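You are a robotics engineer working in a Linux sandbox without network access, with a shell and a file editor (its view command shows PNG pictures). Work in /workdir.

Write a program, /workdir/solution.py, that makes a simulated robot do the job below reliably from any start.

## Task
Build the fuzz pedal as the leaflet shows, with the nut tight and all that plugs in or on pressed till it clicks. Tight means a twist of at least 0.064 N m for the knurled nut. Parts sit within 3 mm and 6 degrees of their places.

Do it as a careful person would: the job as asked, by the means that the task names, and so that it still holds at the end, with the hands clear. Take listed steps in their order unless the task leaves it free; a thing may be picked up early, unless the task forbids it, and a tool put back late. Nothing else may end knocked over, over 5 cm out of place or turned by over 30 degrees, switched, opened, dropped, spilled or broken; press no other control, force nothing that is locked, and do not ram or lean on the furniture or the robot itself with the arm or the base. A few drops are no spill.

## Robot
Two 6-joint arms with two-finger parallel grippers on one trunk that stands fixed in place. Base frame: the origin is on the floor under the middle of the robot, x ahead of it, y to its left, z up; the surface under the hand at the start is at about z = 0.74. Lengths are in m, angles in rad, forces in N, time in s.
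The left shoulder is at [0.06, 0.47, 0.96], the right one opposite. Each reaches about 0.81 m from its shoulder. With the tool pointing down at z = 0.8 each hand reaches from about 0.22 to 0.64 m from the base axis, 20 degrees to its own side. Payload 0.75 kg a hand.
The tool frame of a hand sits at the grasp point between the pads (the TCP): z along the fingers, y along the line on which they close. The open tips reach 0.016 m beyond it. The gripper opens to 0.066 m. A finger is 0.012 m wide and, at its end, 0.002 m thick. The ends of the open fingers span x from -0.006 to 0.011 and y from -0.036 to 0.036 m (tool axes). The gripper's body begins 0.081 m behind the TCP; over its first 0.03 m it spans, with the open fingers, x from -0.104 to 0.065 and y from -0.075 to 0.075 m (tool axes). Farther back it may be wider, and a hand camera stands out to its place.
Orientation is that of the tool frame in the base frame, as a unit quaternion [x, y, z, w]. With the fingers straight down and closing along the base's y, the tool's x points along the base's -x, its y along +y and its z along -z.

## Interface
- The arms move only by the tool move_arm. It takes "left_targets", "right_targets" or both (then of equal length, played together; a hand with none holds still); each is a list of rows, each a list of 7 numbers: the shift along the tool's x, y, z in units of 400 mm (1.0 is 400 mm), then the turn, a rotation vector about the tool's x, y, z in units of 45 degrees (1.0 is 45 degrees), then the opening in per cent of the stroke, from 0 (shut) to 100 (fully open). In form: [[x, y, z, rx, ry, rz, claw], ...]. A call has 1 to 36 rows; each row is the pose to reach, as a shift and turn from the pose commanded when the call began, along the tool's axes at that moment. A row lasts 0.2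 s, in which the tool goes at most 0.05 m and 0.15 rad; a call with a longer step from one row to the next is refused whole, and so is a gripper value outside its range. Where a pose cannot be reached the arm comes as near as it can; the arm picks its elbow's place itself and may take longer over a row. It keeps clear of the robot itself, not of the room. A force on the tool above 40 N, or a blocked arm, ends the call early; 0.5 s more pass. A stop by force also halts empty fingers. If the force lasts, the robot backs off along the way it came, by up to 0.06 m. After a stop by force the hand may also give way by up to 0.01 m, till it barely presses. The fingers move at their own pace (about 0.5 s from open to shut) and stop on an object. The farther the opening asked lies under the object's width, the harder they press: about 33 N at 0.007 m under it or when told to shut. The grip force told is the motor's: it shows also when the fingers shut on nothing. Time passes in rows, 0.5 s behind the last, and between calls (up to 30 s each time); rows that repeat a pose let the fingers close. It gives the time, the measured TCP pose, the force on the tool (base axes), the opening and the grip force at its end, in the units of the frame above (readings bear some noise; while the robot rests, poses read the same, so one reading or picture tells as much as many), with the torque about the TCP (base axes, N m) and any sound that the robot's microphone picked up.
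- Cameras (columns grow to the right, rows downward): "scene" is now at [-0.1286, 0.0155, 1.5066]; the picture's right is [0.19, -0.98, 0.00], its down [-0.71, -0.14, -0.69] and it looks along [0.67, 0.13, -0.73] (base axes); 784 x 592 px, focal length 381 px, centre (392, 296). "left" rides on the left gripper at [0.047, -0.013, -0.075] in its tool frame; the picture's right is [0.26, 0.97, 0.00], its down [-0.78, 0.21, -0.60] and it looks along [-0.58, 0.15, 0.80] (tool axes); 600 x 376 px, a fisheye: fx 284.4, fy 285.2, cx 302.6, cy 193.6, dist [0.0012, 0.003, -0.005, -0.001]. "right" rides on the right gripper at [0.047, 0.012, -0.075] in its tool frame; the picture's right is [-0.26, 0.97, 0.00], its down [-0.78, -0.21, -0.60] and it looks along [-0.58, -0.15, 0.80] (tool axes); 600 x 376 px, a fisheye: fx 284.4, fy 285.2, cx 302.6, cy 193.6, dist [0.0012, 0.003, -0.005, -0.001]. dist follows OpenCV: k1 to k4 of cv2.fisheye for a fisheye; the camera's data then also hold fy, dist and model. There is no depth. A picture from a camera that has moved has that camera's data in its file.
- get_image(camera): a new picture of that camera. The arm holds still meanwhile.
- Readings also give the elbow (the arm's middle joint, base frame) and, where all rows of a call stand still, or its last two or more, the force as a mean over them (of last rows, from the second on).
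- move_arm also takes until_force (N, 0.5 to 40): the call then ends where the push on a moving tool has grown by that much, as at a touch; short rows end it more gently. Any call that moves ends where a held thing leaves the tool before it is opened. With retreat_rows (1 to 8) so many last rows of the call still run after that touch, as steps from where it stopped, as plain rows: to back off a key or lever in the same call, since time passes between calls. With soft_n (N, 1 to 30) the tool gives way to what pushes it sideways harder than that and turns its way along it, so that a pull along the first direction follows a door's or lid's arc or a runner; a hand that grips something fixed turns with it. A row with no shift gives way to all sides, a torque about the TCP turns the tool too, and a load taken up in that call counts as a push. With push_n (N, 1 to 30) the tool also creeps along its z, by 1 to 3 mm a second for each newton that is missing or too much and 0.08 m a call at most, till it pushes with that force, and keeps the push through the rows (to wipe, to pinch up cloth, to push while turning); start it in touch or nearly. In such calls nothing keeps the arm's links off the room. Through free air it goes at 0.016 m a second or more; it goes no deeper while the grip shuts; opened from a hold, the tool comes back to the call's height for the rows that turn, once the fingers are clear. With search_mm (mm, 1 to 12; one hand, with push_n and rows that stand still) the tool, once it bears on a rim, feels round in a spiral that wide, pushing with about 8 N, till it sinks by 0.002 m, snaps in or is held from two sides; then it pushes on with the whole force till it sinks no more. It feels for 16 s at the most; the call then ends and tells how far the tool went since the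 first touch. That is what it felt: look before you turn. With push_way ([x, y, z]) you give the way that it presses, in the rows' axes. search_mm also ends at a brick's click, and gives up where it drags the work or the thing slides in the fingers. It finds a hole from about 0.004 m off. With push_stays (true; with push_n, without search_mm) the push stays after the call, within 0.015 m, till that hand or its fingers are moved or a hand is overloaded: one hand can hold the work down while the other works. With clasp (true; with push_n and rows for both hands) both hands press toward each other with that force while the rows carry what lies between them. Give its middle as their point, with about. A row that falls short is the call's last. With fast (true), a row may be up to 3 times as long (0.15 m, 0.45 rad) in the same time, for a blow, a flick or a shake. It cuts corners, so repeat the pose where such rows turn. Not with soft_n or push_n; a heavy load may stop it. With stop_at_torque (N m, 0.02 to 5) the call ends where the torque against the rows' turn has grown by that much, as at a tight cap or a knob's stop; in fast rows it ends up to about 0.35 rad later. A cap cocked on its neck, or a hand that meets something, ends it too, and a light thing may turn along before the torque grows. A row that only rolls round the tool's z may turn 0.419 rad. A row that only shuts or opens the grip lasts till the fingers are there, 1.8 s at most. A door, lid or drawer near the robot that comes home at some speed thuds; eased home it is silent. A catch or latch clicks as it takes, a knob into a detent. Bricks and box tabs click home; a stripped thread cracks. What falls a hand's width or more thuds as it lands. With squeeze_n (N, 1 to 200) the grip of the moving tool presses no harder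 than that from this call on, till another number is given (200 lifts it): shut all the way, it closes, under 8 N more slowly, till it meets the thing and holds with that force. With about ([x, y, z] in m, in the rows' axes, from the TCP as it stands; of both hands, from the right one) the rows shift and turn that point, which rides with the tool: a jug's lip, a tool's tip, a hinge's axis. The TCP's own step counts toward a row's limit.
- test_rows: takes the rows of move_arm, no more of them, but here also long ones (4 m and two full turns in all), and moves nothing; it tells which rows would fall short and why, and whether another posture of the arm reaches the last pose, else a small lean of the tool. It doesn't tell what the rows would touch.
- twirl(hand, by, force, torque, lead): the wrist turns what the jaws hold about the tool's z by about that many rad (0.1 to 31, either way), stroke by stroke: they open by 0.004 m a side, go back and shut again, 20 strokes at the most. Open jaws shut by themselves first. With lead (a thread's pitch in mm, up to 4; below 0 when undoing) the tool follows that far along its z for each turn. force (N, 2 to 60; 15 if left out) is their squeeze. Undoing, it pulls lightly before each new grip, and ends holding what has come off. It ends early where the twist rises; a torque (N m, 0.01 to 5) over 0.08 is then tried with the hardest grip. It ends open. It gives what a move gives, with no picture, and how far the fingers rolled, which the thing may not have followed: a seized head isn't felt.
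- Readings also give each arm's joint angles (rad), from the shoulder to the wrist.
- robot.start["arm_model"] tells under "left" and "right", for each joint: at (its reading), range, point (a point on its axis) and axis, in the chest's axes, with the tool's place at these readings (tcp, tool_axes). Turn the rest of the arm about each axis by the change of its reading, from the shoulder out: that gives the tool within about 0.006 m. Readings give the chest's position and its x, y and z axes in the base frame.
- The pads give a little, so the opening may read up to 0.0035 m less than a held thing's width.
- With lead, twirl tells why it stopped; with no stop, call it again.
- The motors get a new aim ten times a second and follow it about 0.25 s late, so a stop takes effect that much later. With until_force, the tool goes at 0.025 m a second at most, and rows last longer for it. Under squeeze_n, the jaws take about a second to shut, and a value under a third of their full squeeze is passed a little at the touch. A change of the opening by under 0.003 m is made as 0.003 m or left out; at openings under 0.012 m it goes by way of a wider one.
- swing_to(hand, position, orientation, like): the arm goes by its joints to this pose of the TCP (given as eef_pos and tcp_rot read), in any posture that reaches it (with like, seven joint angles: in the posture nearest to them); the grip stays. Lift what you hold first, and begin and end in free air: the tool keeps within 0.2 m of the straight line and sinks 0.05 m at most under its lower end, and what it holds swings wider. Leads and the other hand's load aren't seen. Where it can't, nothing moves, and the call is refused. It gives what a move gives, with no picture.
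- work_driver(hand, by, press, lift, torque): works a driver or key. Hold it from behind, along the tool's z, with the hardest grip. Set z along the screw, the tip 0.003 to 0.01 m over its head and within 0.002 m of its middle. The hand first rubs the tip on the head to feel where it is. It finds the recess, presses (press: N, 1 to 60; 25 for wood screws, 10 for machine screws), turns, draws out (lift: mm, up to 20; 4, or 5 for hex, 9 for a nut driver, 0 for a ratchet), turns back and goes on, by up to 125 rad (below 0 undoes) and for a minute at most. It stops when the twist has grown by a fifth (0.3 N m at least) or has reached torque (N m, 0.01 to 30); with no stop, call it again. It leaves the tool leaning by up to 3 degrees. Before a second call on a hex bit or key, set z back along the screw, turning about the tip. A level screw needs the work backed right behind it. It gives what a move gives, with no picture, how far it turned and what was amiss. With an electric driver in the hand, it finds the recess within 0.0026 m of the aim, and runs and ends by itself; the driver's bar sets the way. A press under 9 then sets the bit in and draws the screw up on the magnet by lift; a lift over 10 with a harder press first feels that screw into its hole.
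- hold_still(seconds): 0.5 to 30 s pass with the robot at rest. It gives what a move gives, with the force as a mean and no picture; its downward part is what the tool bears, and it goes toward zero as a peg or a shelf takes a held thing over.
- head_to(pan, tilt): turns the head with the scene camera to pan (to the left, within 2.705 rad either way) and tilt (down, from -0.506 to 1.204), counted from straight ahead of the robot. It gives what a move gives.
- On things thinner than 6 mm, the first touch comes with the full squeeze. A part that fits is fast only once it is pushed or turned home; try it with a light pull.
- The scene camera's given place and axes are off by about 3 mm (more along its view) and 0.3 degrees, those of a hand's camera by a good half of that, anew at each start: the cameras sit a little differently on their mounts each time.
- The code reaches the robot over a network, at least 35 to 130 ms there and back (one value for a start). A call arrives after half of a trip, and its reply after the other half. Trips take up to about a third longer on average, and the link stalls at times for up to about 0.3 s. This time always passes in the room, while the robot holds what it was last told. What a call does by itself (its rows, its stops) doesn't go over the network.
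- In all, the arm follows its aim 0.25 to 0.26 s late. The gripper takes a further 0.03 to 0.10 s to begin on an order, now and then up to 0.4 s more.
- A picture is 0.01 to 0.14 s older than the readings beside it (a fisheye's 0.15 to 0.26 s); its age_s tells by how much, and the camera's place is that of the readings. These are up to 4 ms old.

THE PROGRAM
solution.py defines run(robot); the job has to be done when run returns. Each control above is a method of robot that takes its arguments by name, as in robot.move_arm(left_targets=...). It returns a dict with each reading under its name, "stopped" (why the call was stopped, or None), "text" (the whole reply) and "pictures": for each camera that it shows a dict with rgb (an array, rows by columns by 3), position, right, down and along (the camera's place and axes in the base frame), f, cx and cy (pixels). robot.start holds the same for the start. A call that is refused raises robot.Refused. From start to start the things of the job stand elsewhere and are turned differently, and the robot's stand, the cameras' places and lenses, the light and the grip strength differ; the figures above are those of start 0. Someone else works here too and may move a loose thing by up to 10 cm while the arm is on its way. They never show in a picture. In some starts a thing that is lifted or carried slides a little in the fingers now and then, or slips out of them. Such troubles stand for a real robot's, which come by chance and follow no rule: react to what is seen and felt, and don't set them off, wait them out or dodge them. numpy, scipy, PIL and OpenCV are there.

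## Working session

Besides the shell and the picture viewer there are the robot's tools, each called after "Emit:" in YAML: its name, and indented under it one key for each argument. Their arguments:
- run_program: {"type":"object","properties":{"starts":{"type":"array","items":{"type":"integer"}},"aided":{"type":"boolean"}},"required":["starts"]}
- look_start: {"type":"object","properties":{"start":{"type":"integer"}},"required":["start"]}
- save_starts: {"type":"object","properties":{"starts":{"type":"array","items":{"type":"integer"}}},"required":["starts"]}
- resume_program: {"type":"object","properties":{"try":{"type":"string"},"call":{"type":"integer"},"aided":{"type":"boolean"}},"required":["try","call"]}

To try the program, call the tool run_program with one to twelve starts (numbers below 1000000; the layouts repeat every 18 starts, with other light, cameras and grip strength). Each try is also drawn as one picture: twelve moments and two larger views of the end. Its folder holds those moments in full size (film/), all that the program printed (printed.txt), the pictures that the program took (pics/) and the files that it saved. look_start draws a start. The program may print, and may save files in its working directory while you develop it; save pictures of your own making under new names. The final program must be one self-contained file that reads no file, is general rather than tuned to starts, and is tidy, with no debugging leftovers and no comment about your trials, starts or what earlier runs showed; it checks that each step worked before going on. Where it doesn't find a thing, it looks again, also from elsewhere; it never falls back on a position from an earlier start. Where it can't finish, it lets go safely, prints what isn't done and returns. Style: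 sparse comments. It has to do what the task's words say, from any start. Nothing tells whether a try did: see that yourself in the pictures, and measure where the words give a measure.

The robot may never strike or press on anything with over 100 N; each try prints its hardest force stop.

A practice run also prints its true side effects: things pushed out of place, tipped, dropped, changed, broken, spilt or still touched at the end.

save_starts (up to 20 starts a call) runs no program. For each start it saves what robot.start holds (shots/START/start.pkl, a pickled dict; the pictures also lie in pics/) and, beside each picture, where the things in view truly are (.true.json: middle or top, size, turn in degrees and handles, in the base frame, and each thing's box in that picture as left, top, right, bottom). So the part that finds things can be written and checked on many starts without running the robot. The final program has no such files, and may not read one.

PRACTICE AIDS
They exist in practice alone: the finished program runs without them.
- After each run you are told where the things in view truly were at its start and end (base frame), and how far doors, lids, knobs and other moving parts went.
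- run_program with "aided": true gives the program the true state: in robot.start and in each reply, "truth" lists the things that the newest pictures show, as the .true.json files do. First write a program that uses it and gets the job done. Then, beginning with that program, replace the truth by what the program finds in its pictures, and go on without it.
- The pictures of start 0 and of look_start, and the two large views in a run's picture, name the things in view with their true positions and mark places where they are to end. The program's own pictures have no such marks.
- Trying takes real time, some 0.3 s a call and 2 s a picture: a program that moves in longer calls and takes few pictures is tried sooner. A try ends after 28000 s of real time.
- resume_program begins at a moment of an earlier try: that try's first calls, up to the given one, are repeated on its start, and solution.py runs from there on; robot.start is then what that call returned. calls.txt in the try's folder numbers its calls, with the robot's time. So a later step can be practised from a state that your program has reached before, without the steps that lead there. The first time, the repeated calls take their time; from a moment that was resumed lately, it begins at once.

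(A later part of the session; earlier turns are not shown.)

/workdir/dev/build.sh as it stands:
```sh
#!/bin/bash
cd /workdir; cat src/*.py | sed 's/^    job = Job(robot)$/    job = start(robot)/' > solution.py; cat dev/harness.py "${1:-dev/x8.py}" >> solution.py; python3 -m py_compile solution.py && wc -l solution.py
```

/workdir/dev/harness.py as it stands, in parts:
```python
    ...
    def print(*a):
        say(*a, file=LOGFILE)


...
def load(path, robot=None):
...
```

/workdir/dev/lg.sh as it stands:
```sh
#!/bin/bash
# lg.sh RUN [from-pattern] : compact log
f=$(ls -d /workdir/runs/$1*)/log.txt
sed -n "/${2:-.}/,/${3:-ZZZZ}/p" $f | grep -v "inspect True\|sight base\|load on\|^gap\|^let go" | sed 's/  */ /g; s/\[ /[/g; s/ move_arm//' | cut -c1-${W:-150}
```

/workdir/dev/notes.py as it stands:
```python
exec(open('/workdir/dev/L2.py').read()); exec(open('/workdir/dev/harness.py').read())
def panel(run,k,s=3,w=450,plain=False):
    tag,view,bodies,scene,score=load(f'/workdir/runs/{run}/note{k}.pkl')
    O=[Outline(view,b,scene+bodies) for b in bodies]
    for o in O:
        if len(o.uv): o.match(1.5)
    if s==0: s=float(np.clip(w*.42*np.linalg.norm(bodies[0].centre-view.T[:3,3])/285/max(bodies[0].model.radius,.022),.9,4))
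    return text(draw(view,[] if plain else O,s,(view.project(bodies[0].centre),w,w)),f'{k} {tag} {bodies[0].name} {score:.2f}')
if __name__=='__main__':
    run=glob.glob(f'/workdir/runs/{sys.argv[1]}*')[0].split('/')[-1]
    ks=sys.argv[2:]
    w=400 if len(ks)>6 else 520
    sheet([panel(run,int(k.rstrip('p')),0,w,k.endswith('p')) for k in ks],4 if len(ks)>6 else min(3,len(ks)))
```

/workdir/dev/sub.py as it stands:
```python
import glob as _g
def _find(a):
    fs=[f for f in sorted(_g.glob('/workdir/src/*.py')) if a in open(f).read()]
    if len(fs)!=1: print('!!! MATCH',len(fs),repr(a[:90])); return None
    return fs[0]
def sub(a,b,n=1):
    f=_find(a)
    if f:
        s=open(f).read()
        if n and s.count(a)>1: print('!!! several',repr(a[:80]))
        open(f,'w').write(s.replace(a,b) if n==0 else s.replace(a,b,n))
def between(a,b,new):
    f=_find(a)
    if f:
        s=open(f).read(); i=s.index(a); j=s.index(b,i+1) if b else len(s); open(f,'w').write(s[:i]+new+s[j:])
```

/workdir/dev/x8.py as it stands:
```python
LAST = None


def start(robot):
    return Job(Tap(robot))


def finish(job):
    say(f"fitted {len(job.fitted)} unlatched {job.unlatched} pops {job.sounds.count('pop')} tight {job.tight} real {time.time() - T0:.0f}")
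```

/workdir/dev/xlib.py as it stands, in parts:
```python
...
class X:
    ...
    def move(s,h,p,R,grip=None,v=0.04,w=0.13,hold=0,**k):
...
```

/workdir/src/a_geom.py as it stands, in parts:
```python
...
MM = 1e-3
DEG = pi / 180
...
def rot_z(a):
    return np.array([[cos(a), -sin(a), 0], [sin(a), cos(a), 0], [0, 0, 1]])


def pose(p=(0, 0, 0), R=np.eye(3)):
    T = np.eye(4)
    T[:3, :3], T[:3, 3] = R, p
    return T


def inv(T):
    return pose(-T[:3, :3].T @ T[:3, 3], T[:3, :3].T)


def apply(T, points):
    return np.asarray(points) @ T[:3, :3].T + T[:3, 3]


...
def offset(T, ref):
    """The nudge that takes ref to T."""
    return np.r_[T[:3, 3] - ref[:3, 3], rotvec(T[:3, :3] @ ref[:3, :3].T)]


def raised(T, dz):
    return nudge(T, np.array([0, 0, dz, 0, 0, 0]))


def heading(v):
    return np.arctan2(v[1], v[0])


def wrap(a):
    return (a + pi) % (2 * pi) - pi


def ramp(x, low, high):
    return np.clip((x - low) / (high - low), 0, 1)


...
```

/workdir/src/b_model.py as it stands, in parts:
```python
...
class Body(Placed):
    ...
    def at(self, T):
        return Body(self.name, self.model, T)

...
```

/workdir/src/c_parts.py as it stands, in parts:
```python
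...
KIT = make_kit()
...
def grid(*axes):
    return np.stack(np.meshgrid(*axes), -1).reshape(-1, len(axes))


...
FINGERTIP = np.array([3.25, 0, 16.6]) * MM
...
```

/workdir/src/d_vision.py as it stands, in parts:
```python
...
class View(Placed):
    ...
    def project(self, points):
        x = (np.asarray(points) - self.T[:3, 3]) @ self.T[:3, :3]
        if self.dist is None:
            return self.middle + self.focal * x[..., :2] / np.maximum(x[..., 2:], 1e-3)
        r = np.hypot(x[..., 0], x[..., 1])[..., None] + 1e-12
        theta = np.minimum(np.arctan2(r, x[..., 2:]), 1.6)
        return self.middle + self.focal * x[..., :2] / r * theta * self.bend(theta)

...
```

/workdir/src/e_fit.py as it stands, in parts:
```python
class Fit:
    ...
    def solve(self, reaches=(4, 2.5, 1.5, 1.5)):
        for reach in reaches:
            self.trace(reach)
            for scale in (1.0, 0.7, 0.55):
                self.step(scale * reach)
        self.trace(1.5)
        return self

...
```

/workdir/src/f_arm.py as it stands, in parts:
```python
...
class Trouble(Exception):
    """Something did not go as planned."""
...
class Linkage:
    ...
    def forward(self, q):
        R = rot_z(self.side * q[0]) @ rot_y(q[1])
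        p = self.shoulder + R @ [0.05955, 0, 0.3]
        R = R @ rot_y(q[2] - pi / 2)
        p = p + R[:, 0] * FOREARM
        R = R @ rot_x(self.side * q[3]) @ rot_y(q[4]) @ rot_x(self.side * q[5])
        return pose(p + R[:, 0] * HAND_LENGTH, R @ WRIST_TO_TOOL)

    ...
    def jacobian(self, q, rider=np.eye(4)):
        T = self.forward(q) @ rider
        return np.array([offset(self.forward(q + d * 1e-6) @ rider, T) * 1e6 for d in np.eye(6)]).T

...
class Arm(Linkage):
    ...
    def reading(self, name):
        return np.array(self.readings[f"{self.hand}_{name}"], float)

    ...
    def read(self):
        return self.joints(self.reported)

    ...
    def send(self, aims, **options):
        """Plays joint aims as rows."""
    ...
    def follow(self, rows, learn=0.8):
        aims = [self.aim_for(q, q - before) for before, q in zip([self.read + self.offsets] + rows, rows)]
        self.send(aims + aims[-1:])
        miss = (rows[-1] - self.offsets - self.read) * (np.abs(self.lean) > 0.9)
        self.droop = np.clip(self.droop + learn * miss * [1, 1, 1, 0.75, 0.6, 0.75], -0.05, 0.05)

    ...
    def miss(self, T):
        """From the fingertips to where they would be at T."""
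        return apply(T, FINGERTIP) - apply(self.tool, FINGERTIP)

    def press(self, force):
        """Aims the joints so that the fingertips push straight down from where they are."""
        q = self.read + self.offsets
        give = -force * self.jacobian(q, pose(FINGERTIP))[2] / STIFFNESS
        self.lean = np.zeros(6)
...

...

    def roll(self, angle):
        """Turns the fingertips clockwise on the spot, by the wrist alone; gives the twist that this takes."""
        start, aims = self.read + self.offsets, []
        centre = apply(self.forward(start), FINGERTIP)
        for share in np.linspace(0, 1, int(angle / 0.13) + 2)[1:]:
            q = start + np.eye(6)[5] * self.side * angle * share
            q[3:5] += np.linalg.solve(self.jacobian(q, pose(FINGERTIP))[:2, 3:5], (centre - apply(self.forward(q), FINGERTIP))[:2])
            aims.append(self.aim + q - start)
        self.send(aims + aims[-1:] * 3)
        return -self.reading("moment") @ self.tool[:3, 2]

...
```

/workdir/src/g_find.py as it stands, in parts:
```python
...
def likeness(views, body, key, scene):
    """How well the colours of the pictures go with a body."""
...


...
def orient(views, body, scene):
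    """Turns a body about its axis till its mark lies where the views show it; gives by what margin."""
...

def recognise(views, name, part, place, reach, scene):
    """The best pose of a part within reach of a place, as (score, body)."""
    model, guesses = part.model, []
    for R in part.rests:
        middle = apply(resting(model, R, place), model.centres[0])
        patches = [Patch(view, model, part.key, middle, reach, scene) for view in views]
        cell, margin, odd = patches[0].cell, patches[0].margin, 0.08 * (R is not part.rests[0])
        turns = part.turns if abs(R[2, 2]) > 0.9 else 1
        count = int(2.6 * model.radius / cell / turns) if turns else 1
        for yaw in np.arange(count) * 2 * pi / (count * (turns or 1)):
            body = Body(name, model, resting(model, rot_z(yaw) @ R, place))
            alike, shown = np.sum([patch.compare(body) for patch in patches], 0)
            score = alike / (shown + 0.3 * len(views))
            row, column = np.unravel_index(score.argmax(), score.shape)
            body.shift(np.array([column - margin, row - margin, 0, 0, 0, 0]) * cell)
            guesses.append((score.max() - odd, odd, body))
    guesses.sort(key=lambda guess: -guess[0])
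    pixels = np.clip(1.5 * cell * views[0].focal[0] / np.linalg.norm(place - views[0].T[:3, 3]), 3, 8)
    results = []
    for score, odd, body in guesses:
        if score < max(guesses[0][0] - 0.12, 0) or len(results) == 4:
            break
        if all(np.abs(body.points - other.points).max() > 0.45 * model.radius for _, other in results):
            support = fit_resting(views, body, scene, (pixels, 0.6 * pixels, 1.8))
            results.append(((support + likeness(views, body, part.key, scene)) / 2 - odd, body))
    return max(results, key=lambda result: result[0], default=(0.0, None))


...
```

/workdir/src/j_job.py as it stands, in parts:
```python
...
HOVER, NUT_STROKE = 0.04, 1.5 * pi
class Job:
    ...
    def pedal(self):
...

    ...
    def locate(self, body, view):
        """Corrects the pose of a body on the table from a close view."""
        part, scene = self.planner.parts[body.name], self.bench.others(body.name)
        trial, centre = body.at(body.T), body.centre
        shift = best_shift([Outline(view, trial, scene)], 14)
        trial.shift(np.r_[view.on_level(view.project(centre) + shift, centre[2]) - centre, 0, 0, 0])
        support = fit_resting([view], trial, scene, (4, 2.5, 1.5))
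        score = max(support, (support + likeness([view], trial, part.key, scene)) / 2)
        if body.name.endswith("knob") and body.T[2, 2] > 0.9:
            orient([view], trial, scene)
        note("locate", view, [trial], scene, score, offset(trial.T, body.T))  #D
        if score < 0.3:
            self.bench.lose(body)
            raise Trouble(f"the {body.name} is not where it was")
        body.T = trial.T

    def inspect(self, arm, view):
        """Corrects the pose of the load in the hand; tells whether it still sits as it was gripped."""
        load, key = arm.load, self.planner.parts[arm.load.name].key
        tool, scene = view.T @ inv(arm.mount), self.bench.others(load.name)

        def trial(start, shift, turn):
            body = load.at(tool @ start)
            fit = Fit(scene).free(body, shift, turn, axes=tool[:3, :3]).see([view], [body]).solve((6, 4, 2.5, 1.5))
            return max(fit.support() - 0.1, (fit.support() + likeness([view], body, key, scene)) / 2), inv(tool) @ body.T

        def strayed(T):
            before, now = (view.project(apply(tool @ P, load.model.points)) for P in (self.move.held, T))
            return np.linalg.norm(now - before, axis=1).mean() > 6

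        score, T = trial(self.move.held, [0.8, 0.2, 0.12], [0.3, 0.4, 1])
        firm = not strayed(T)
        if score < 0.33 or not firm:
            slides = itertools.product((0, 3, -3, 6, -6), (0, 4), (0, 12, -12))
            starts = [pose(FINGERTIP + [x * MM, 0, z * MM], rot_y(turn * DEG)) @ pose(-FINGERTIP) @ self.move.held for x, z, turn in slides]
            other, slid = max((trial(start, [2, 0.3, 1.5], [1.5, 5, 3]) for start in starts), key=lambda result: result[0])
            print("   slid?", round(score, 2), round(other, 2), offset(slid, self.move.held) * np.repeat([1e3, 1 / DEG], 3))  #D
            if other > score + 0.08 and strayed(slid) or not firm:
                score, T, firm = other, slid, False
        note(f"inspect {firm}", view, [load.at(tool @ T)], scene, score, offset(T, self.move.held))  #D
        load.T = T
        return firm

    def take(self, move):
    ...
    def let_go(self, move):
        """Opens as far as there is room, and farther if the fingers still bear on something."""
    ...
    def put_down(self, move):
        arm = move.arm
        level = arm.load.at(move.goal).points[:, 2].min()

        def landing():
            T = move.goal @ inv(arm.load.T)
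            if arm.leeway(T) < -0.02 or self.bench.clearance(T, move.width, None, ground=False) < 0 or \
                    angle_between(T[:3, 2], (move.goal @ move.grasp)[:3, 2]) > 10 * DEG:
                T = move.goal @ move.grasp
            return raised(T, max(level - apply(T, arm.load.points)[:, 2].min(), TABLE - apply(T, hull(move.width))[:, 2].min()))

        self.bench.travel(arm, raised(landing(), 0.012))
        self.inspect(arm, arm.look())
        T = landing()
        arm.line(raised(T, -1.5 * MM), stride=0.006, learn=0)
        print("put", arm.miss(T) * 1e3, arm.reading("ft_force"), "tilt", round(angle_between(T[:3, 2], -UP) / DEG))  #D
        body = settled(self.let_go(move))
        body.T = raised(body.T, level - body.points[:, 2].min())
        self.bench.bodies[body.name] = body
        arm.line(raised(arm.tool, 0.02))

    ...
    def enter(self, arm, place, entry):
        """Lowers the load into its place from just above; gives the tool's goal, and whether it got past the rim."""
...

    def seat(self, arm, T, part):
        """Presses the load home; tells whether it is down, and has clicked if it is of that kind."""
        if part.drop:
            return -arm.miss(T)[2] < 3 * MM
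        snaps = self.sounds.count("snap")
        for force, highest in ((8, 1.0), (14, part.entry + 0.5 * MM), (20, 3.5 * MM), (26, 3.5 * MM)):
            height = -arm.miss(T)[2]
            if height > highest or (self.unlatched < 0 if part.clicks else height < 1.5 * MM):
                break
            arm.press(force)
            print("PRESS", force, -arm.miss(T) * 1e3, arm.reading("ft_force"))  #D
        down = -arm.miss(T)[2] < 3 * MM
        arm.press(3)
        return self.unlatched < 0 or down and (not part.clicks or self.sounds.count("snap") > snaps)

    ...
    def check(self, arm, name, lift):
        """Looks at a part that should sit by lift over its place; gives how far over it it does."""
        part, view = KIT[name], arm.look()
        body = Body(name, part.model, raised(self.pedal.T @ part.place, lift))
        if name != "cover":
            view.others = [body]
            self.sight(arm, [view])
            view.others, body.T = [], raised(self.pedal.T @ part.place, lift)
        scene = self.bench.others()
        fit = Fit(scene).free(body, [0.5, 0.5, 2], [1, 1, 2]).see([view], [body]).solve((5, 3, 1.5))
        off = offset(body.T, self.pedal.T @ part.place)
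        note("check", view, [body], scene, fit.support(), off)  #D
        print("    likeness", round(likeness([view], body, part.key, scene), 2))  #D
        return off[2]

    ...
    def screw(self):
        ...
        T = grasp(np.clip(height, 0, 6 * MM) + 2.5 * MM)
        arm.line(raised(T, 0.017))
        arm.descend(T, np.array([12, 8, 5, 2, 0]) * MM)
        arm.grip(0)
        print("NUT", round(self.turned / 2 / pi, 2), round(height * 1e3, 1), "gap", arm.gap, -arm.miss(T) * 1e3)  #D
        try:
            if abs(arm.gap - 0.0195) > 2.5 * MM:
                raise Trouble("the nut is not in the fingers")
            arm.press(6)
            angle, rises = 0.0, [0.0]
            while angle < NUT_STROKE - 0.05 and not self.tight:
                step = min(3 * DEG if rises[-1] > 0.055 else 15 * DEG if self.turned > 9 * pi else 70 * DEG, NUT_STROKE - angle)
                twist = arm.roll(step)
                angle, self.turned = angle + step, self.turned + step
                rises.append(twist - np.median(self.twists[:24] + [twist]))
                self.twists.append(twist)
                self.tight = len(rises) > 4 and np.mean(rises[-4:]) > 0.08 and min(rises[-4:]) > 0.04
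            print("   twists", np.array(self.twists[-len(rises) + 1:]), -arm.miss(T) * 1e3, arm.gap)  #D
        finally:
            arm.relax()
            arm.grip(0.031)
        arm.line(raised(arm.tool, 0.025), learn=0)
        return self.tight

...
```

```bash
cd /workdir && W=200 dev/lg.sh 047; cat runs/047*/printed.txt | tail -5
```

```text
===== nut
 note 0 locate nut score 0.65 d [0.17 0.79 -0.12] [-0.04 0.11 2.55]
take right nut miss [0.87 -0.37 0.28] tilt 0
AGAIN [-1.37 -0.99 9.92]
 slid? 0.32 0.33 [-0.32 0. 0.86 0.02 0.66 -1.88]
ABOVE [0.59 -0.45 10.61]
ENTER 6.0 [-0.56 0.91 5.56] [-1.1 0.1 1.3]
ENTER 2.5 [0.6 1.26 4.34] [0.5 -0.4 2.3]
ENTER -1.0 [-0.05 0.67 0.05] [0.5 1.3 1.5]
 note 11 check nut score 0.54 d [0.13 -0.31 6.04] [-0.48 -0.2 -0.37]
 likeness 0.0
== checkpoint 652 nut on t=1037.7 real=16
 note 13 check nut score 0.52 d [0.28 -0.25 5.51] [-0.09 0.96 -0.18]
 likeness 0.0
NUT 0.0 5.5 gap 0.019 [-1. -0.19 -2.35]
 [663] heard: pop
 twists [0.07 0.07 0.06 0.09] [0.41 -1.13 -2.74] 0.019
 note 15 check nut score 0.44 d [0.28 0.46 5.82] [0.22 0.14 0.18]
 likeness -0.0
NUT 0.75 5.8 gap 0.0199 [0.18 0.13 -0.59]
 twists [0.07 0.03 0.08 0.11] [0.37 1.05 -2.1 ] 0.0199
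 note 17 check nut score 0.50 d [0.27 0.19 5.51] [-0.33 -0.24 -0.49]
 likeness 0.0
NUT 1.5 5.5 gap 0.0193 [1.68 0.47 -0.02]
 twists [0.02 0.06 0.1 0.11] [1.03 -0. -1.45] 0.019
 note 19 check nut score 0.48 d [0.2 0.22 4.19] [0.11 -0.47 0.3 ]
 likeness 0.0
NUT 2.25 4.2 gap 0.0199 [0.36 -0.13 -0.08]
 twists [0.08 0.1 0.07 0.1 ] [0.48 0.03 -1.3 ] 0.0196
 note 21 check nut score 0.50 d [0.32 0.51 3.7 ] [0.7 -1.23 -0.07]
 likeness 0.0
NUT 3.0 3.7 gap 0.0196 [-0.44 -0.58 -1.87]
 twists [0.07 0.05 0.04 0.07] [0.08 -0.15 -3.79] 0.019
 note 23 check nut score 0.51 d [0.06 0.3 2.75] [0.04 -1.37 -0.32]
 likeness 0.0
NUT 3.75 2.7 gap 0.0199 [-0.91 -0.39 -0.2 ]
 twists [0.08 0.07 0.06 0.06] [0.26 -0.28 -1.87] 0.0199
 note 25 check nut score 0.44 d [-0.32 -0.18 2.08] [-0.17 -1.9 0.06]
 likeness -0.0
NUT 4.5 2.1 gap 0.0193 [-0.75 -0.51 -0.05]
 twists [0.03 0.09 0.05 0.06 0.08 0.04 0.07 0.06 0.07 -0.02 0.05 0.05 0.09 0.05 0.06] [-0.15 -0.3 -2.08] 0.019
 note 27 check nut score 0.38 d [-0.13 -0.17 1.28] [-0.48 -1.93 -0.37]
 likeness 0.0
NUT 5.25 1.3 gap 0.0199 [0.64 0.42 0.33]
 twists [0.13 0.07 0.09 0.01 0.09 0.09 0.09 0.08 0.07 0.07 0.04 0.06 0.07 0.05 0.04 0.05 0.04 0.12 0.06] [0.55 0.08 -1.48] 0.0196
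 note 29 check nut score 0.36 d [-0. -0.05 0.87] [-0.49 -0.87 -0.86]
 likeness 0.0
NUT 6.0 0.9 gap 0.0196 [-1.84 -0.04 -2.57]
 twists [0.26 0.32 0.27 0.18] [-3.16 1.31 -3.31] 0.0199
 [847] heard: snap
PUSH switch 8 [-0.79 -0.58 -0.27] [-3.8 -3. 13.2]
== checkpoint 849 nut t=1400.8 real=162
===== cap
 note 31 locate cap score 0.55 d [-0.51 1.06 0.2 ] [0.42 0.29 2.57]
take right cap miss [-0.48 -0.83 0.72] tilt 1
ABOVE [-0.11 0.73 7.49]
ENTER 2.5 [-0.34 0.41 0.9 ] [1.1 2.7 2.9]
ENTER -1.0 [-0.34 0.45 0.79] [-2.7 -2.3 6.4]
PRESS 8 [-0.21 0.59 0.38] [3. 4. 13.6]
PRESS 14 [-0.12 0.49 -0.42] [1.3 2.1 15. ]
 [868] heard: snap
PRESS 20 [-0.96 0.57 -7.4 ] [2.3 3.1 16.3]
 note 38 check cap score 0.56 d [-0.69 0.13 0.67] [0.16 0.1 -1.37]
 likeness 0.0
== checkpoint 874 cap t=1431.8 real=178
===== blue knob
 note 39 locate blue knob score 0.77 d [0.2 -0.64 -0.15] [-0.15 0. -3.11]
take left blue knob miss [2.27 1.17 2.13] tilt 28
 slid? 0.69 0.73 [-2.62 0.39 -0.91 -1.04 -3.33 1.3 ]
 note 40 inspect False blue knob score 0.73 d [-2.62 0.39 -0.91] [-1.04 -3.33 1.3 ]
 slid? 0.66 0.73 [-2.05 0.29 -1.3 -0.47 -0.2 3.51]
 note 41 inspect False blue knob score 0.73 d [-2.05 0.29 -1.3 ] [-0.47 -0.2 3.51]
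put [-0.06 1.45 -0.88] [1.1 0.4 3.4] tilt 28
 note 42 locate blue knob score 0.70 d [-2.45 -0.31 0.01] [-0.16 0.17 -2.78]
take right blue knob miss [-0.28 1.53 1.03] tilt 0
AGAIN [1.94 1.6 16.58]
AGAIN [-0.92 1.18 15.23]
ABOVE [-0.57 -0.87 14.49]
ENTER 8.3 [-0.06 0.32 10.58] [-0.9 1.2 4.3]
ENTER 3.7 [0.18 0.19 3.34] [-0.3 -0.2 2.5]
ENTER -1.0 [0.09 0.96 0.6 ] [-2. -2. 5.8]
 [922] heard: snap
PRESS 8 [0.15 0.7 -0.71] [1.5 1.7 12.9]
 note 57 check blue knob score 0.76 d [0.1 0.19 -0.9 ] [-0.51 0.05 -0.07]
 likeness -0.0
== checkpoint 928 blue knob t=1512.2 real=209
===== yellow knob
 note 58 locate yellow knob score 0.70 d [-0.15 0.7 -0.13] [-0.49 -0.25 -1.98]
take right yellow knob miss [0.64 0.84 1.44] tilt 1
ABOVE [0.08 -0.13 15.34]
ENTER 8.3 [1.06 0.57 11.9 ] [-2.2 -2.7 5.1]
ABOVE [-0.47 -0.54 13.04]
ENTER 8.3 [0.73 0.47 11.38] [0.7 0.7 7.9]
ABOVE [-0.65 -0.44 14.4 ]
ENTER 8.3 [0.34 1.42 12.42] [0.4 0.7 9. ]
ABOVE [-0.08 -1.14 15.03]
ENTER 8.3 [0.69 0.18 11.37] [-0.3 -2.2 6.8]
AGAIN [1.65 0.26 13.51]
ABOVE [-0.84 -0.9 14.27]
ENTER 8.3 [0.15 -0.31 8.56] [-0.8 -1.8 2.6]
ENTER 3.7 [0.31 -0.4 3.44] [-1.8 -3.6 2. ]
ENTER -1.0 [0.6 0.42 1.09] [-0.4 -1. 7.9]
PRESS 8 [0.49 0.32 0.69] [1.1 0.3 12.1]
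 [991] heard: snap
PRESS 14 [0.52 0.1 -0.39] [-1. -1.1 16.9]
 note 85 check yellow knob score 0.38 d [0.22 0.07 0.36] [-0.02 -0.3 -0.19]
 likeness 0.04
== checkpoint 997 yellow knob t=1601.5 real=253
===== red knob
 note 86 locate red knob score 0.74 d [0.09 0.62 -0.14] [0.44 -0.19 3.46]
take right red knob miss [-0.75 -0.71 -0.01] tilt 7
AGAIN [1.67 -0.02 15.74]
ABOVE [0.12 -0.36 13.71]
ENTER 8.3 [0.55 0.07 7.91] [-0.3 0. 1.9]
ENTER 3.7 [0.48 0.17 3.6 ] [0.8 0.7 1.9]
ENTER -1.0 [0.73 0.41 1.42] [0.6 -0.6 5.8]
PRESS 8 [0.6 0.54 1.01] [0.9 1.1 13.8]
 [1023] heard: snap
PRESS 14 [0.43 0.66 -0.11] [1.5 2. 17. ]
 note 97 check red knob score 0.39 d [0.08 0.29 0.06] [0.12 0.23 -0.08]
 likeness 0.0
== checkpoint 1029 red knob t=1640.5 real=271
fitted 17 unlatched 0 pops 1 tight True real 273
```

```bash
cd /workdir && export OMP_NUM_THREADS=1 && python3 dev/notes.py 047 11 29 38 57 85 97; ls runs/047*/film
```

```text
00_1004s.png
01_1058s.png
02_1116s.png
03_1175s.png
04_1239s.png
05_1309s.png
06_1309s.png
07_1378s.png
08_1453s.png
09_1533s.png
10_1615s.png
11_1649s.png
```

View /workdir/pics/m.png

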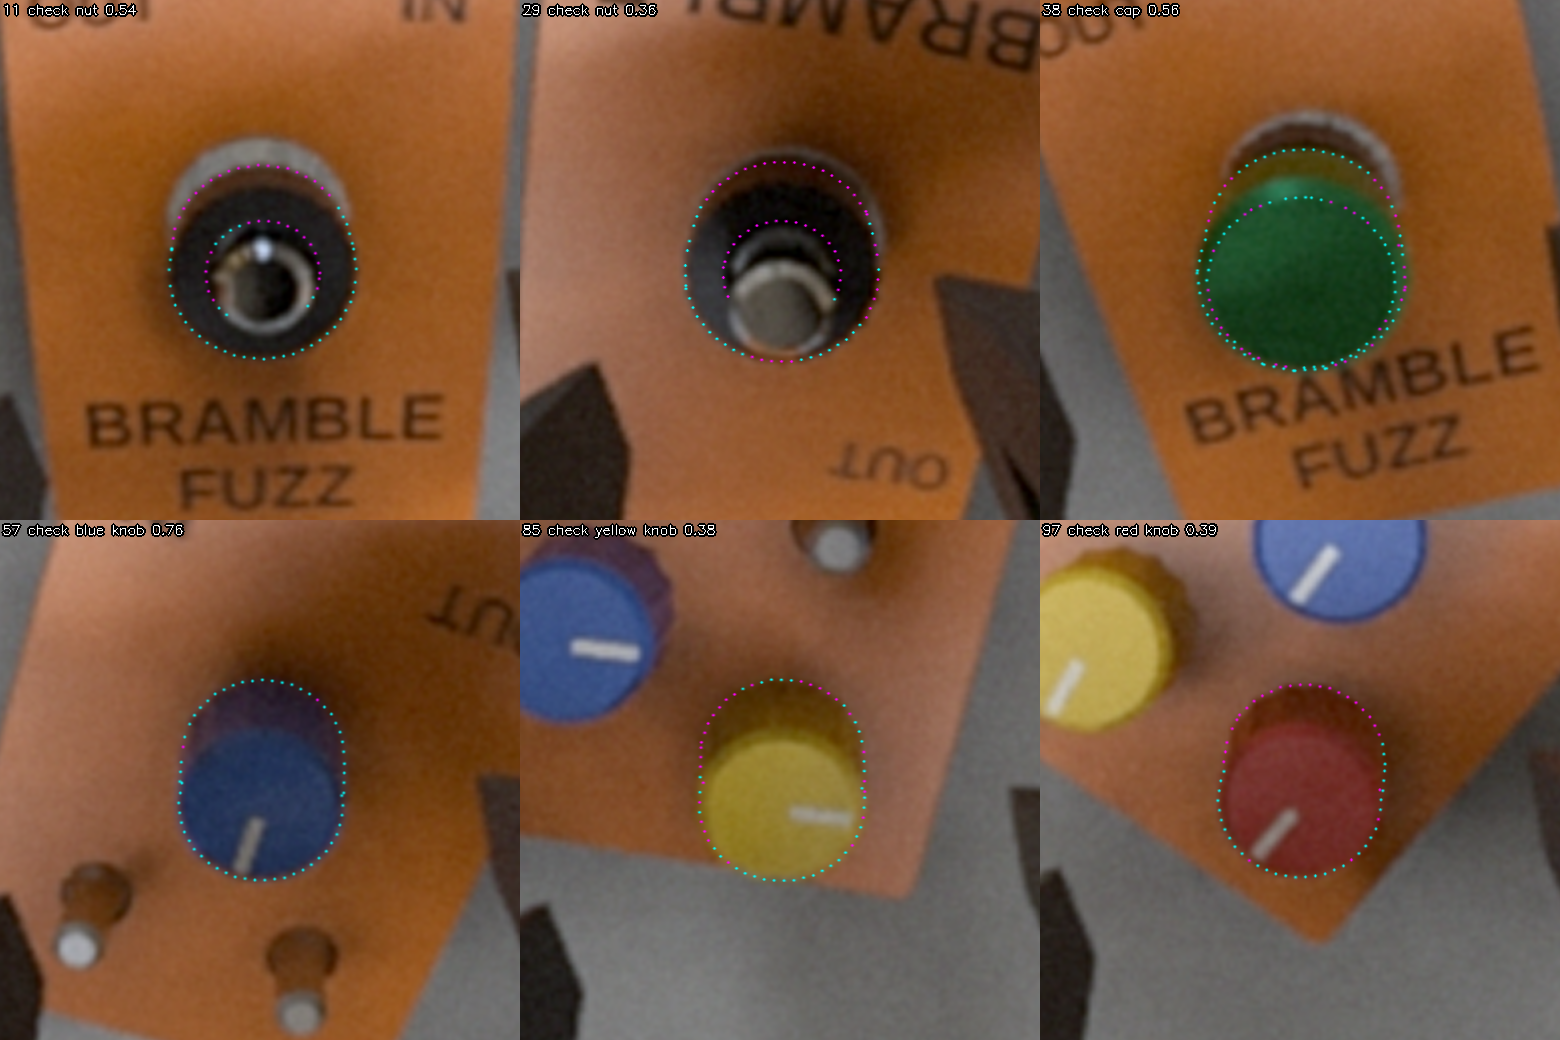

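```bash
cd /workdir && export OMP_NUM_THREADS=1 && cat > dev/p1.py <<'E'
exec(open('/workdir/dev/sub.py').read())
sub('''def recognise(views''','''def pointer_angle(view, knob):
    """By how much the pale line on a knob's top is turned from where its pose has it."""
    points = grid(np.arange(-7, 7.1, 0.25), np.arange(-7, 7.1, 0.25), [16]) * MM
    points = points[np.linalg.norm(points[:, :2], axis=1) < 7 * MM]
    look = cv2.remap(view.look, np.float32(view.project(apply(knob.T, points))[None]), None, cv2.INTER_LINEAR)[0]
    vivid = np.hypot(look[:, 0], look[:, 1])
    weights = ramp(-vivid / np.median(vivid), -0.7, -0.3) + 1e-9
    middle = np.average(points[:, :2], 0, weights)
    line = np.linalg.eigh(np.cov(points[:, :2].T, aweights=weights))[1][:, 1]
    angle, rough = wrap(heading(line * np.sign(line @ middle)) - pi / 2), wrap(heading(middle) - pi / 2)
    return angle if abs(wrap(angle - rough)) < 12 * DEG else rough


def recognise(views''')
sub('''        load.T = T
        return firm
''','''        if load.name.endswith("knob") and (tool @ T)[2, 2] > 0.9:
            T = T @ pose(R=rot_z(pointer_angle(view, load.at(tool @ T))))
            print("      pointer", round(offset(T, self.move.held)[5] / DEG, 1))  #D
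        load.T = T
        return firm
''')
between('    def roll(self','        self.send(aims + aims[-1:] * 3)','''    def roll(self, angle, pivot):
        """Turns clockwise about a point of the tool, by the wrist alone; gives the twist that this takes."""
        start, aims = self.read + self.offsets, []
        centre = apply(self.forward(start), pivot)
        for share in np.linspace(0, 1, int(angle / 0.13) + 2)[1:]:
            q = start + np.eye(6)[5] * self.side * angle * share
            q[3:5] += np.linalg.solve(self.jacobian(q, pose(pivot))[:2, 3:5], (centre - apply(self.forward(q), pivot))[:2])
            aims.append(self.aim + q - start)
''')
sub('self.send(aims + aims[-1:] * 3)','self.send(aims + aims[-1:])')
sub('''            arm.press(6)
            angle, rises = 0.0, [0.0]
''','''            pivot = apply(inv(arm.tool) @ T, FINGERTIP) * [1, 0, 1]
            arm.press(7)
            angle, rises = 0.0, [0.0]
''')
sub('''                step = min(3 * DEG if rises[-1] > 0.055 else 15 * DEG if self.turned > 9 * pi else 70 * DEG, NUT_STROKE - angle)
                twist = arm.roll(step)
''','''                step = 1 if rises[-1] > 0.075 else 3 if rises[-1] > 0.045 else 7 if self.turned > 10 * pi else 70
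                step = min(step * DEG, NUT_STROKE - angle)
                twist = arm.roll(step, pivot)
''')
sub('np.mean(rises[-4:]) > 0.08 and','np.mean(rises[-4:]) > 0.085 and')
between('    def seat(self','        self.let_go(move)\n        arm.line(raised(arm.tool, 0.03)','''    def seat(self, arm, T, part, patient):
        """Presses the load home; tells whether it may be let go. If patient, it has to have clicked for that."""
        if part.drop:
            return -arm.miss(T)[2] < 3 * MM
        snaps, heights = self.sounds.count("snap"), [-arm.miss(T)[2]]
        for force, highest in ((8, 1.0), (14, part.entry + 0.5 * MM), (20, 3.5 * MM), (26, 3.5 * MM)):
            if not -3 * MM < heights[-1] < highest or (self.unlatched < 0 if part.clicks else heights[-1] < 1.5 * MM):
                break
            arm.press(force)
            heights.append(-arm.miss(T)[2])
            print("PRESS", force, -arm.miss(T) * 1e3, arm.reading("ft_force"))  #D
        arm.press(3)
        if not part.clicks:
            return heights[-1] < 3 * MM
        inside = min(heights[:2]) < min(part.entry - 1.4 * MM, 3 * MM)
        return self.unlatched < 0 or inside and (self.sounds.count("snap") > snaps or heights[-1] < -3 * MM or not patient)

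    def install(self, move):
        arm, name = move.arm, move.body.name
        part, place = KIT[name], inv(self.pedal.T) @ move.goal
        for attempt in range(8):
            T, entered = self.enter(arm, place, part.entry)
            if entered and self.seat(arm, T, part, attempt < 2):
                break
            arm.line(raised(T, part.entry + 0.014), 0.005, learn=0)
        else:
            raise Trouble(f"the {name} does not go in")
''')
sub('''        print("    likeness", round(likeness([view], body, part.key, scene), 2))  #D
''','')
E
python3 dev/p1.py; cat > dev/q2.py <<'E'
exec(open('/workdir/dev/L2.py').read()); exec(open('/workdir/dev/harness.py').read())
run=glob.glob('/workdir/runs/047*')[0]
for k in range(39,98):
    tag,view,bodies,scene,sc=load(f'{run}/note{k}.pkl')
    if 'knob' in bodies[0].name: print(k,tag,bodies[0].name,round(pointer_angle(view,bodies[0])/DEG,1),end=' | ')
E
python3 dev/q2.py; dev/build.sh
```

```text
39 locate blue knob -6.1 | 40 inspect False blue knob 8.2 | 41 inspect False blue knob 7.4 | 42 locate blue knob 0.9 | 43 inspect True blue knob -0.0 | 44 inspect True blue knob 0.1 | 46 inspect True blue knob 0.2 | 48 inspect True blue knob -0.2 | 50 inspect True blue knob 0.7 | 52 inspect True blue knob 0.2 | 54 inspect True blue knob 0.6 | 57 check blue knob 2.1 | 58 locate yellow knob 6.3 | 59 inspect True yellow knob 2.9 | 60 inspect True yellow knob 3.6 | 62 inspect True yellow knob 3.3 | 64 inspect True yellow knob 3.3 | 66 inspect True yellow knob 3.3 | 68 inspect True yellow knob 3.5 | 70 inspect True yellow knob 3.4 | 72 inspect True yellow knob 3.6 | 74 inspect True yellow knob 3.5 | 76 inspect True yellow knob 3.2 | 78 inspect True yellow knob 3.5 | 80 inspect True yellow knob 3.1 | 82 inspect True yellow knob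 3.2 | 85 check yellow knob 4.0 | 86 locate red knob -1.4 | 87 inspect True red knob -1.9 | 88 inspect True red knob -1.4 | 90 inspect True red knob -1.7 | 92 inspect True red knob -1.7 | 94 inspect True red knob -1.7 | 97 check red knob -2.5 | 2161 solution.py
```

```bash
cd /workdir && python3 - <<'E'
exec(open('/workdir/dev/sub.py').read())
sub('''            orient([view], trial, scene)
''','''            trial.T = trial.T @ pose(R=rot_z(pointer_angle(view, trial)))
''')
E
dev/build.sh
```

```text
2161 solution.py
```

Emit:
run_program:
  starts: [0,1,2,3]

```text
start 0: the program ran to its end; ended at 1698 s after 1107 calls; force stops 0; side effects: none; picture: runs/048_start0/film.png
truly, at the start (base frame, m): pedal base middle [0.441, 0.007, 0.75], turned -79.0 degrees; pedal cover middle [0.431, -0.1, 0.755], turned -86.0 degrees; switch washer middle [0.564, -0.158, 0.754], turned -86.0 degrees; circuit board middle [0.467, 0.1, 0.756], turned -98.0 degrees; pedal battery middle [0.597, 0.282, 0.748], turned -66.0 degrees; transistor middle [0.553, 0.138, 0.745], turned -74.0 degrees; transistor middle [0.325, 0.175, 0.745], turned 33.0 degrees; white jack socket middle [0.444, 0.162, 0.747], turned -116.0 degrees; black jack socket middle [0.609, 0.182, 0.747], turned -76.0 degrees; red potentiometer middle [0.49, 0.297, 0.748], turned 168.0 degrees; yellow potentiometer middle [0.601, 0.013, 0.748], turned -77.0 degrees; blue potentiometer middle [0.442, 0.202, 0.748], turned 172.0 degrees; foot switch middle [0.288, 0.092, 0.748], turned 58.0 degrees; knurled nut middle [0.436, -0.19, 0.744], turned -104.0 degrees; red knob middle [0.567, -0.034, 0.748], turned 116.0 degrees; yellow knob middle [0.386, -0.247, 0.748], turned 43.0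 degrees
truly, at the end (base frame, m): pedal base middle [0.335, 0.047, 0.75], turned -14.0 degrees; pedal cover middle [0.335, 0.047, 0.76], turned -14.0 degrees; switch washer middle [0.33, 0.025, 0.776], turned 20.0 degrees; knurled nut middle [0.33, 0.025, 0.782], turned -146.0 degrees; red knob middle [0.335, 0.102, 0.785], turned -16.0 degrees; yellow knob middle [0.361, 0.096, 0.785], turned -15.0 degrees; blue knob middle [0.342, 0.076, 0.785], turned -2.0 degrees; switch topper middle [0.33, 0.025, 0.797], turned -61.0 degrees; thumb nut middle [0.424, 0.652, 0.906], turned -90.0 degrees; red block middle [0.337, -0.485, 0.783], turned -86.0 degrees; teal block middle [0.409, -0.485, 0.77], turned -94.0 degrees; black block middle [0.409, -0.413, 0.795], turned -90.0 degrees; scrap tray middle [0.377, 0.492, 0.755], turned -90.0 degrees; new valve middle [0.517, 0.525, 0.786], turned -90.0 degrees; blown valve middle [0.517, 0.471, 0.786], turned -90.0 degrees; red block middle [0.481, -0.413, 0.783], turned -92.0 degrees
fitted 17 unlatched 0 pops 1 tight True real 834

start 1: the program ran to its end; ended at 1739 s after 1076 calls; force stops 0; side effects: none; picture: runs/048_start1/film.png
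truly, at the start (base frame, m): pedal base middle [0.369, -0.064, 0.75], turned -90.0 degrees; pedal cover middle [0.392, -0.198, 0.755], turned -90.0 degrees; switch washer middle [0.466, -0.275, 0.754], turned -110.0 degrees; circuit board middle [0.406, 0.058, 0.756], turned -73.0 degrees; pedal battery middle [0.333, 0.248, 0.748], turned -78.0 degrees; transistor middle [0.3, 0.181, 0.745], turned 29.0 degrees; transistor middle [0.249, -0.018, 0.745], turned -103.0 degrees; white jack socket middle [0.241, 0.078, 0.747], turned -86.0 degrees; black jack socket middle [0.499, -0.073, 0.747], turned 12.0 degrees; red potentiometer middle [0.431, 0.159, 0.748], turned 116.0 degrees; yellow potentiometer middle [0.572, 0.145, 0.748], turned 90.0 degrees; blue potentiometer middle [0.475, 0.24, 0.748], turned 72.0 degrees; foot switch middle [0.54, -0.125, 0.748], turned -112.0 degrees; knurled nut middle [0.529, 0.062, 0.744], turned 125.0 degrees; red knob middle [0.404, -0.264, 0.748], turned -80.0 degrees; yellow knob middle [0.557, -0.187, 0.748], turned 92.0 degrees
truly, at the end (base frame, m): pedal cover middle [0.365, -0.071, 0.76], turned -92.0 degrees; switch washer middle [0.344, -0.07, 0.776], turned 38.0 degrees; red potentiometer middle [0.42, -0.06, 0.773], turned -3.0 degrees; yellow potentiometer middle [0.419, -0.087, 0.773], turned 177.0 degrees; blue potentiometer middle [0.395, -0.073, 0.773], turned -3.0 degrees; foot switch middle [0.344, -0.07, 0.777], turned 177.0 degrees; knurled nut middle [0.344, -0.07, 0.782], turned 160.0 degrees; red knob middle [0.42, -0.06, 0.785], turned -93.0 degrees; yellow knob middle [0.419, -0.087, 0.785], turned -90.0 degrees; blue knob middle [0.395, -0.073, 0.785], turned -94.0 degrees; switch topper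 middle [0.344, -0.07, 0.797], turned -53.0 degrees; thumb nut middle [0.374, 0.552, 0.906], turned -90.0 degrees; guard cage middle [0.374, 0.62, 0.857], turned -90.0 degrees; valve shield middle [0.374, 0.62, 0.838], turned -90.0 degrees; black block middle [0.359, -0.513, 0.795], turned -90.0 degrees; red block middle [0.431, -0.513, 0.783], turned -92.0 degrees
fitted 17 unlatched 0 pops 3 tight True real 884

start 2: the program ran to its end; ended at 1385 s after 904 calls; force stops 0; side effects: none; picture: runs/048_start2/film.png
truly, at the start (base frame, m): pedal base middle [0.41, 0.088, 0.75], turned -97.0 degrees; pedal cover middle [0.442, 0.002, 0.755], turned -90.0 degrees; switch washer middle [0.517, -0.076, 0.754], turned -85.0 degrees; circuit board middle [0.442, 0.218, 0.756], turned -90.0 degrees; pedal battery middle [0.295, 0.263, 0.748], turned 41.0 degrees; transistor middle [0.649, 0.382, 0.745], turned -173.0 degrees; white jack socket middle [0.523, 0.165, 0.747], turned 28.0 degrees; black jack socket middle [0.562, 0.289, 0.747], turned 143.0 degrees; red potentiometer middle [0.53, 0.107, 0.748], turned 93.0 degrees; yellow potentiometer middle [0.333, 0.191, 0.748], turned -122.0 degrees; blue potentiometer middle [0.575, 0.236, 0.748], turned 140.0 degrees; foot switch middle [0.273, 0.123, 0.748], turned -126.0 degrees; knurled nut middle [0.572, 0.168, 0.744], turned 102.0 degrees; red knob middle [0.399, -0.09, 0.748], turned -148.0 degrees; yellow knob middle [0.584, -0.048, 0.748], turned 79.0 degrees; blue knob middle [0.358, -0.141, 0.748], turned -2.0 degrees
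truly, at the end (base frame, m): pedal base middle [0.323, -0.046, 0.75], turned -166.0 degrees; pedal cover middle [0.323, -0.047, 0.76], turned -166.0 degrees; red knob middle [0.349, -0.096, 0.785], turned -168.0 degrees; yellow knob middle [0.323, -0.102, 0.785], turned -178.0 degrees; blue knob middle [0.33, -0.076, 0.785], turned -166.0 degrees; switch topper middle [0.318, -0.025, 0.797], turned -128.0 degrees; diffuser board middle [0.454, -0.54, 0.762], turned -90.0 degrees; blown valve middle [0.517, 0.571, 0.786], turned -90.0 degrees; scrap tray middle [0.377, 0.592, 0.755], turned -90.0 degrees; red block middle [0.337, -0.385, 0.783], turned -86.0 degrees; teal block middle [0.409, -0.385, 0.77], turned -94.0 degrees; new valve middle [0.517, 0.625, 0.786], turned -90.0 degrees; thumb nut middle [0.424, 0.752, 0.906], turned -90.0 degrees; valve stand middle [0.517, 0.598, 0.749], turned -90.0 degrees; black block middle [0.409, -0.313, 0.795], turned -90.0 degrees; red block middle [0.481, -0.313, 0.783], turned -92.0 degrees
fitted 17 unlatched 0 pops 4 tight True real 697

start 3: the program ran to its end; ended at 1546 s after 1005 calls; force stops 0; side effects: none; picture: runs/048_start3/film.png
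truly, at the start (base frame, m): pedal base middle [0.354, -0.371, 0.75], turned -85.0 degrees; pedal cover middle [0.442, -0.117, 0.755], turned 133.0 degrees; switch washer middle [0.566, -0.172, 0.754], turned -71.0 degrees; circuit board middle [0.505, 0.053, 0.756], turned -94.0 degrees; pedal battery middle [0.392, 0.145, 0.748], turned 130.0 degrees; transistor middle [0.587, 0.006, 0.745], turned 156.0 degrees; transistor middle [0.34, -0.127, 0.745], turned 99.0 degrees; white jack socket middle [0.363, 0.044, 0.747], turned 169.0 degrees; black jack socket middle [0.385, 0.232, 0.747], turned 30.0 degrees; red potentiometer middle [0.468, 0.168, 0.748], turned -31.0 degrees; yellow potentiometer middle [0.292, 0.158, 0.748], turned -163.0 degrees; blue potentiometer middle [0.292, -0.12, 0.748], turned -71.0 degrees; foot switch middle [0.53, 0.183, 0.748], turned 77.0 degrees; knurled nut middle [0.532, -0.354, 0.744], turned 118.0 degrees; red knob middle [0.464, -0.351, 0.748], turned -158.0 degrees; yellow knob middle [0.53, -0.259, 0.748], turned -102.0 degrees
truly, at the end (base frame, m): pedal base middle [0.315, 0.058, 0.75], turned 179.0 degrees; pedal cover middle [0.315, 0.057, 0.76], turned 179.0 degrees; switch washer middle [0.315, 0.079, 0.776], turned -2.0 degrees; red potentiometer middle [0.327, 0.003, 0.773], turned 88.0 degrees; yellow potentiometer middle [0.3, 0.004, 0.773], turned -92.0 degrees; blue potentiometer middle [0.314, 0.028, 0.773], turned -91.0 degrees; foot switch middle [0.315, 0.08, 0.777], turned 177.0 degrees; knurled nut middle [0.315, 0.08, 0.782], turned -66.0 degrees; red knob middle [0.327, 0.003, 0.785], turned 178.0 degrees; yellow knob middle [0.3, 0.004, 0.785], turned -179.0 degrees; blue knob middle [0.314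, 0.028, 0.785], turned -180.0 degrees; switch topper middle [0.315, 0.08, 0.797], turned -91.0 degrees; guard cage middle [0.424, 0.62, 0.857], turned -90.0 degrees; valve shield middle [0.424, 0.62, 0.838], turned -90.0 degrees; black block middle [0.409, -0.513, 0.795], turned -90.0 degrees; red block middle [0.337, -0.585, 0.783], turned -86.0 degrees
fitted 17 unlatched 0 pops 4 tight True real 790
```

```bash
cd /workdir; cp solution.py dev/sol_048.py; sed -n '/===== blue knob/,/===== yellow/p' runs/048_start0/log.txt | grep -v "sight base\|load on" | cut -c1-120; echo; sed -n '/===== yellow knob/,/===== red/p' runs/048_start2/log.txt | grep -v "sight base\|load on"| cut -c1-120
```

```text
===== blue knob
  note 211 locate blue knob score 0.76 d [ 0.31  0.22 -0.04] [ 0.19 -0.35 -1.05]
take right blue knob miss [ 1.3  -0.47  0.38] tilt 14
gap 0.0164 0.0182 33.3 miss [0.91 0.64 0.99]
  note 212 inspect True blue knob score 0.67 d [ 0.61 -0.1   0.04] [ 0.09 -0.08 -0.32]
      pointer -2.1
  note 213 inspect True blue knob score 0.59 d [ 0.83 -0.16  0.05] [ 0.14 -0.04 -0.45]
      pointer 4.9
  note 215 inspect True blue knob score 0.57 d [ 0.83 -0.13  0.05] [ 0.14 -0.03 -0.36]
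      pointer -3.4
ABOVE [-0.32 -0.55 15.75]
ENTER 8.3 [-0.84  0.02 11.12] [ 0.1 -1.3  4.6]
ENTER 3.7 [-0.43  0.12 10.83] [ -6.5 -12.7   9.2]
  note 217 inspect True blue knob score 0.59 d [ 0.82 -0.13  0.05] [ 0.14 -0.05 -0.42]
      pointer -3.3
  note 219 inspect True blue knob score 0.57 d [ 0.83 -0.15  0.05] [ 0.12 -0.05 -0.38]
      pointer 8.9
ABOVE [-0.44  0.35 14.04]
ENTER 8.3 [-0.54  0.13  7.84] [-0.8  0.7  1.7]
ENTER 3.7 [-0.16 -0.29  4.22] [0.4 1.  1.3]
ENTER -1.0 [-0.22  0.47  3.  ] [-2.5 -2.7  2.1]
PRESS 8 [-0.07 -0.12  0.7 ] [ 2.7  4.1 10.9]
   [1007 move_arm] heard: snap
PRESS 14 [-0.39  0.07 -0.3 ] [ 3.9  6.4 14.7]
let go 0.0273 0.0
  note 222 check blue knob score 0.73 d [ 0.08  0.15 -0.92] [-0.06 -0.62 -0.23]
== checkpoint 1013 blue knob t=1556.6 real=769
===== yellow knob

===== yellow knob
  note 199 locate yellow knob score 0.82 d [ 1.03 -0.14 -0.15] [-0.11 -0.11 -4.43]
take right yellow knob miss [ 0.09 -0.17  0.36] tilt 35
gap 0.0174 0.0182 31.9 miss [-1.01 -0.9  -0.7 ]
   slid? 0.79 0.8 [-2.45 -0.22 -0.37 -0.14 -0.52 -2.14]
  note 200 inspect False yellow knob score 0.80 d [-2.45 -0.22 -0.37] [-0.14 -0.52 -2.14]
      pointer 2.4
   slid? 0.79 0.81 [-2.65 -0.33  0.12 -0.08 -1.91 -2.51]
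  note 201 inspect False yellow knob score 0.81 d [-2.65 -0.33  0.12] [-0.08 -1.91 -2.51]
      pointer 7.4
put [-1.11 -0.25 -0.03] [-3.5 -2.8  4.4] tilt 33
let go 0.0284 0.1
  note 202 locate yellow knob score 0.72 d [-0.43 -1.85 -0.1 ] [ 0.27  0.12 15.45]
take right yellow knob miss [-0.19  0.49  0.92] tilt 7
gap 0.017 0.0182 32.2 miss [-0.13 -0.59  1.19]
  note 203 inspect True yellow knob score 0.70 d [-0.46  0.11  0.03] [ 0.3  -0.09  0.42]
      pointer -0.7
  note 204 inspect True yellow knob score 0.64 d [-0.42  0.13  0.01] [0.18 0.01 0.36]
      pointer 3.4
  note 206 inspect True yellow knob score 0.60 d [-0.42  0.17  0.01] [0.23 0.03 0.22]
      pointer -2.6
ABOVE [ 0.76 -0.5  14.31]
ENTER 8.3 [ 1.41 -0.01 11.33] [-0.1 -2.1  8.8]
ENTER 3.7 [ 0.48 -0.18  5.47] [-0.2 -1.6  3.3]
ENTER -1.0 [ 0.64 -0.09  1.57] [ 0.7 -0.6  5.7]
PRESS 8 [ 0.66 -0.37  0.78] [1.3 1.  9.9]
   [871 move_arm] heard: snap
PRESS 14 [ 0.97 -0.32 -0.1 ] [ 3.2  2.4 13.3]
let go 0.0275 0.0
  note 209 check yellow knob score 0.48 d [ 0.04 -0.1   0.99] [-0.65  0.47  0.32]
== checkpoint 877 yellow knob t=1343.4 real=680
===== red knob
```

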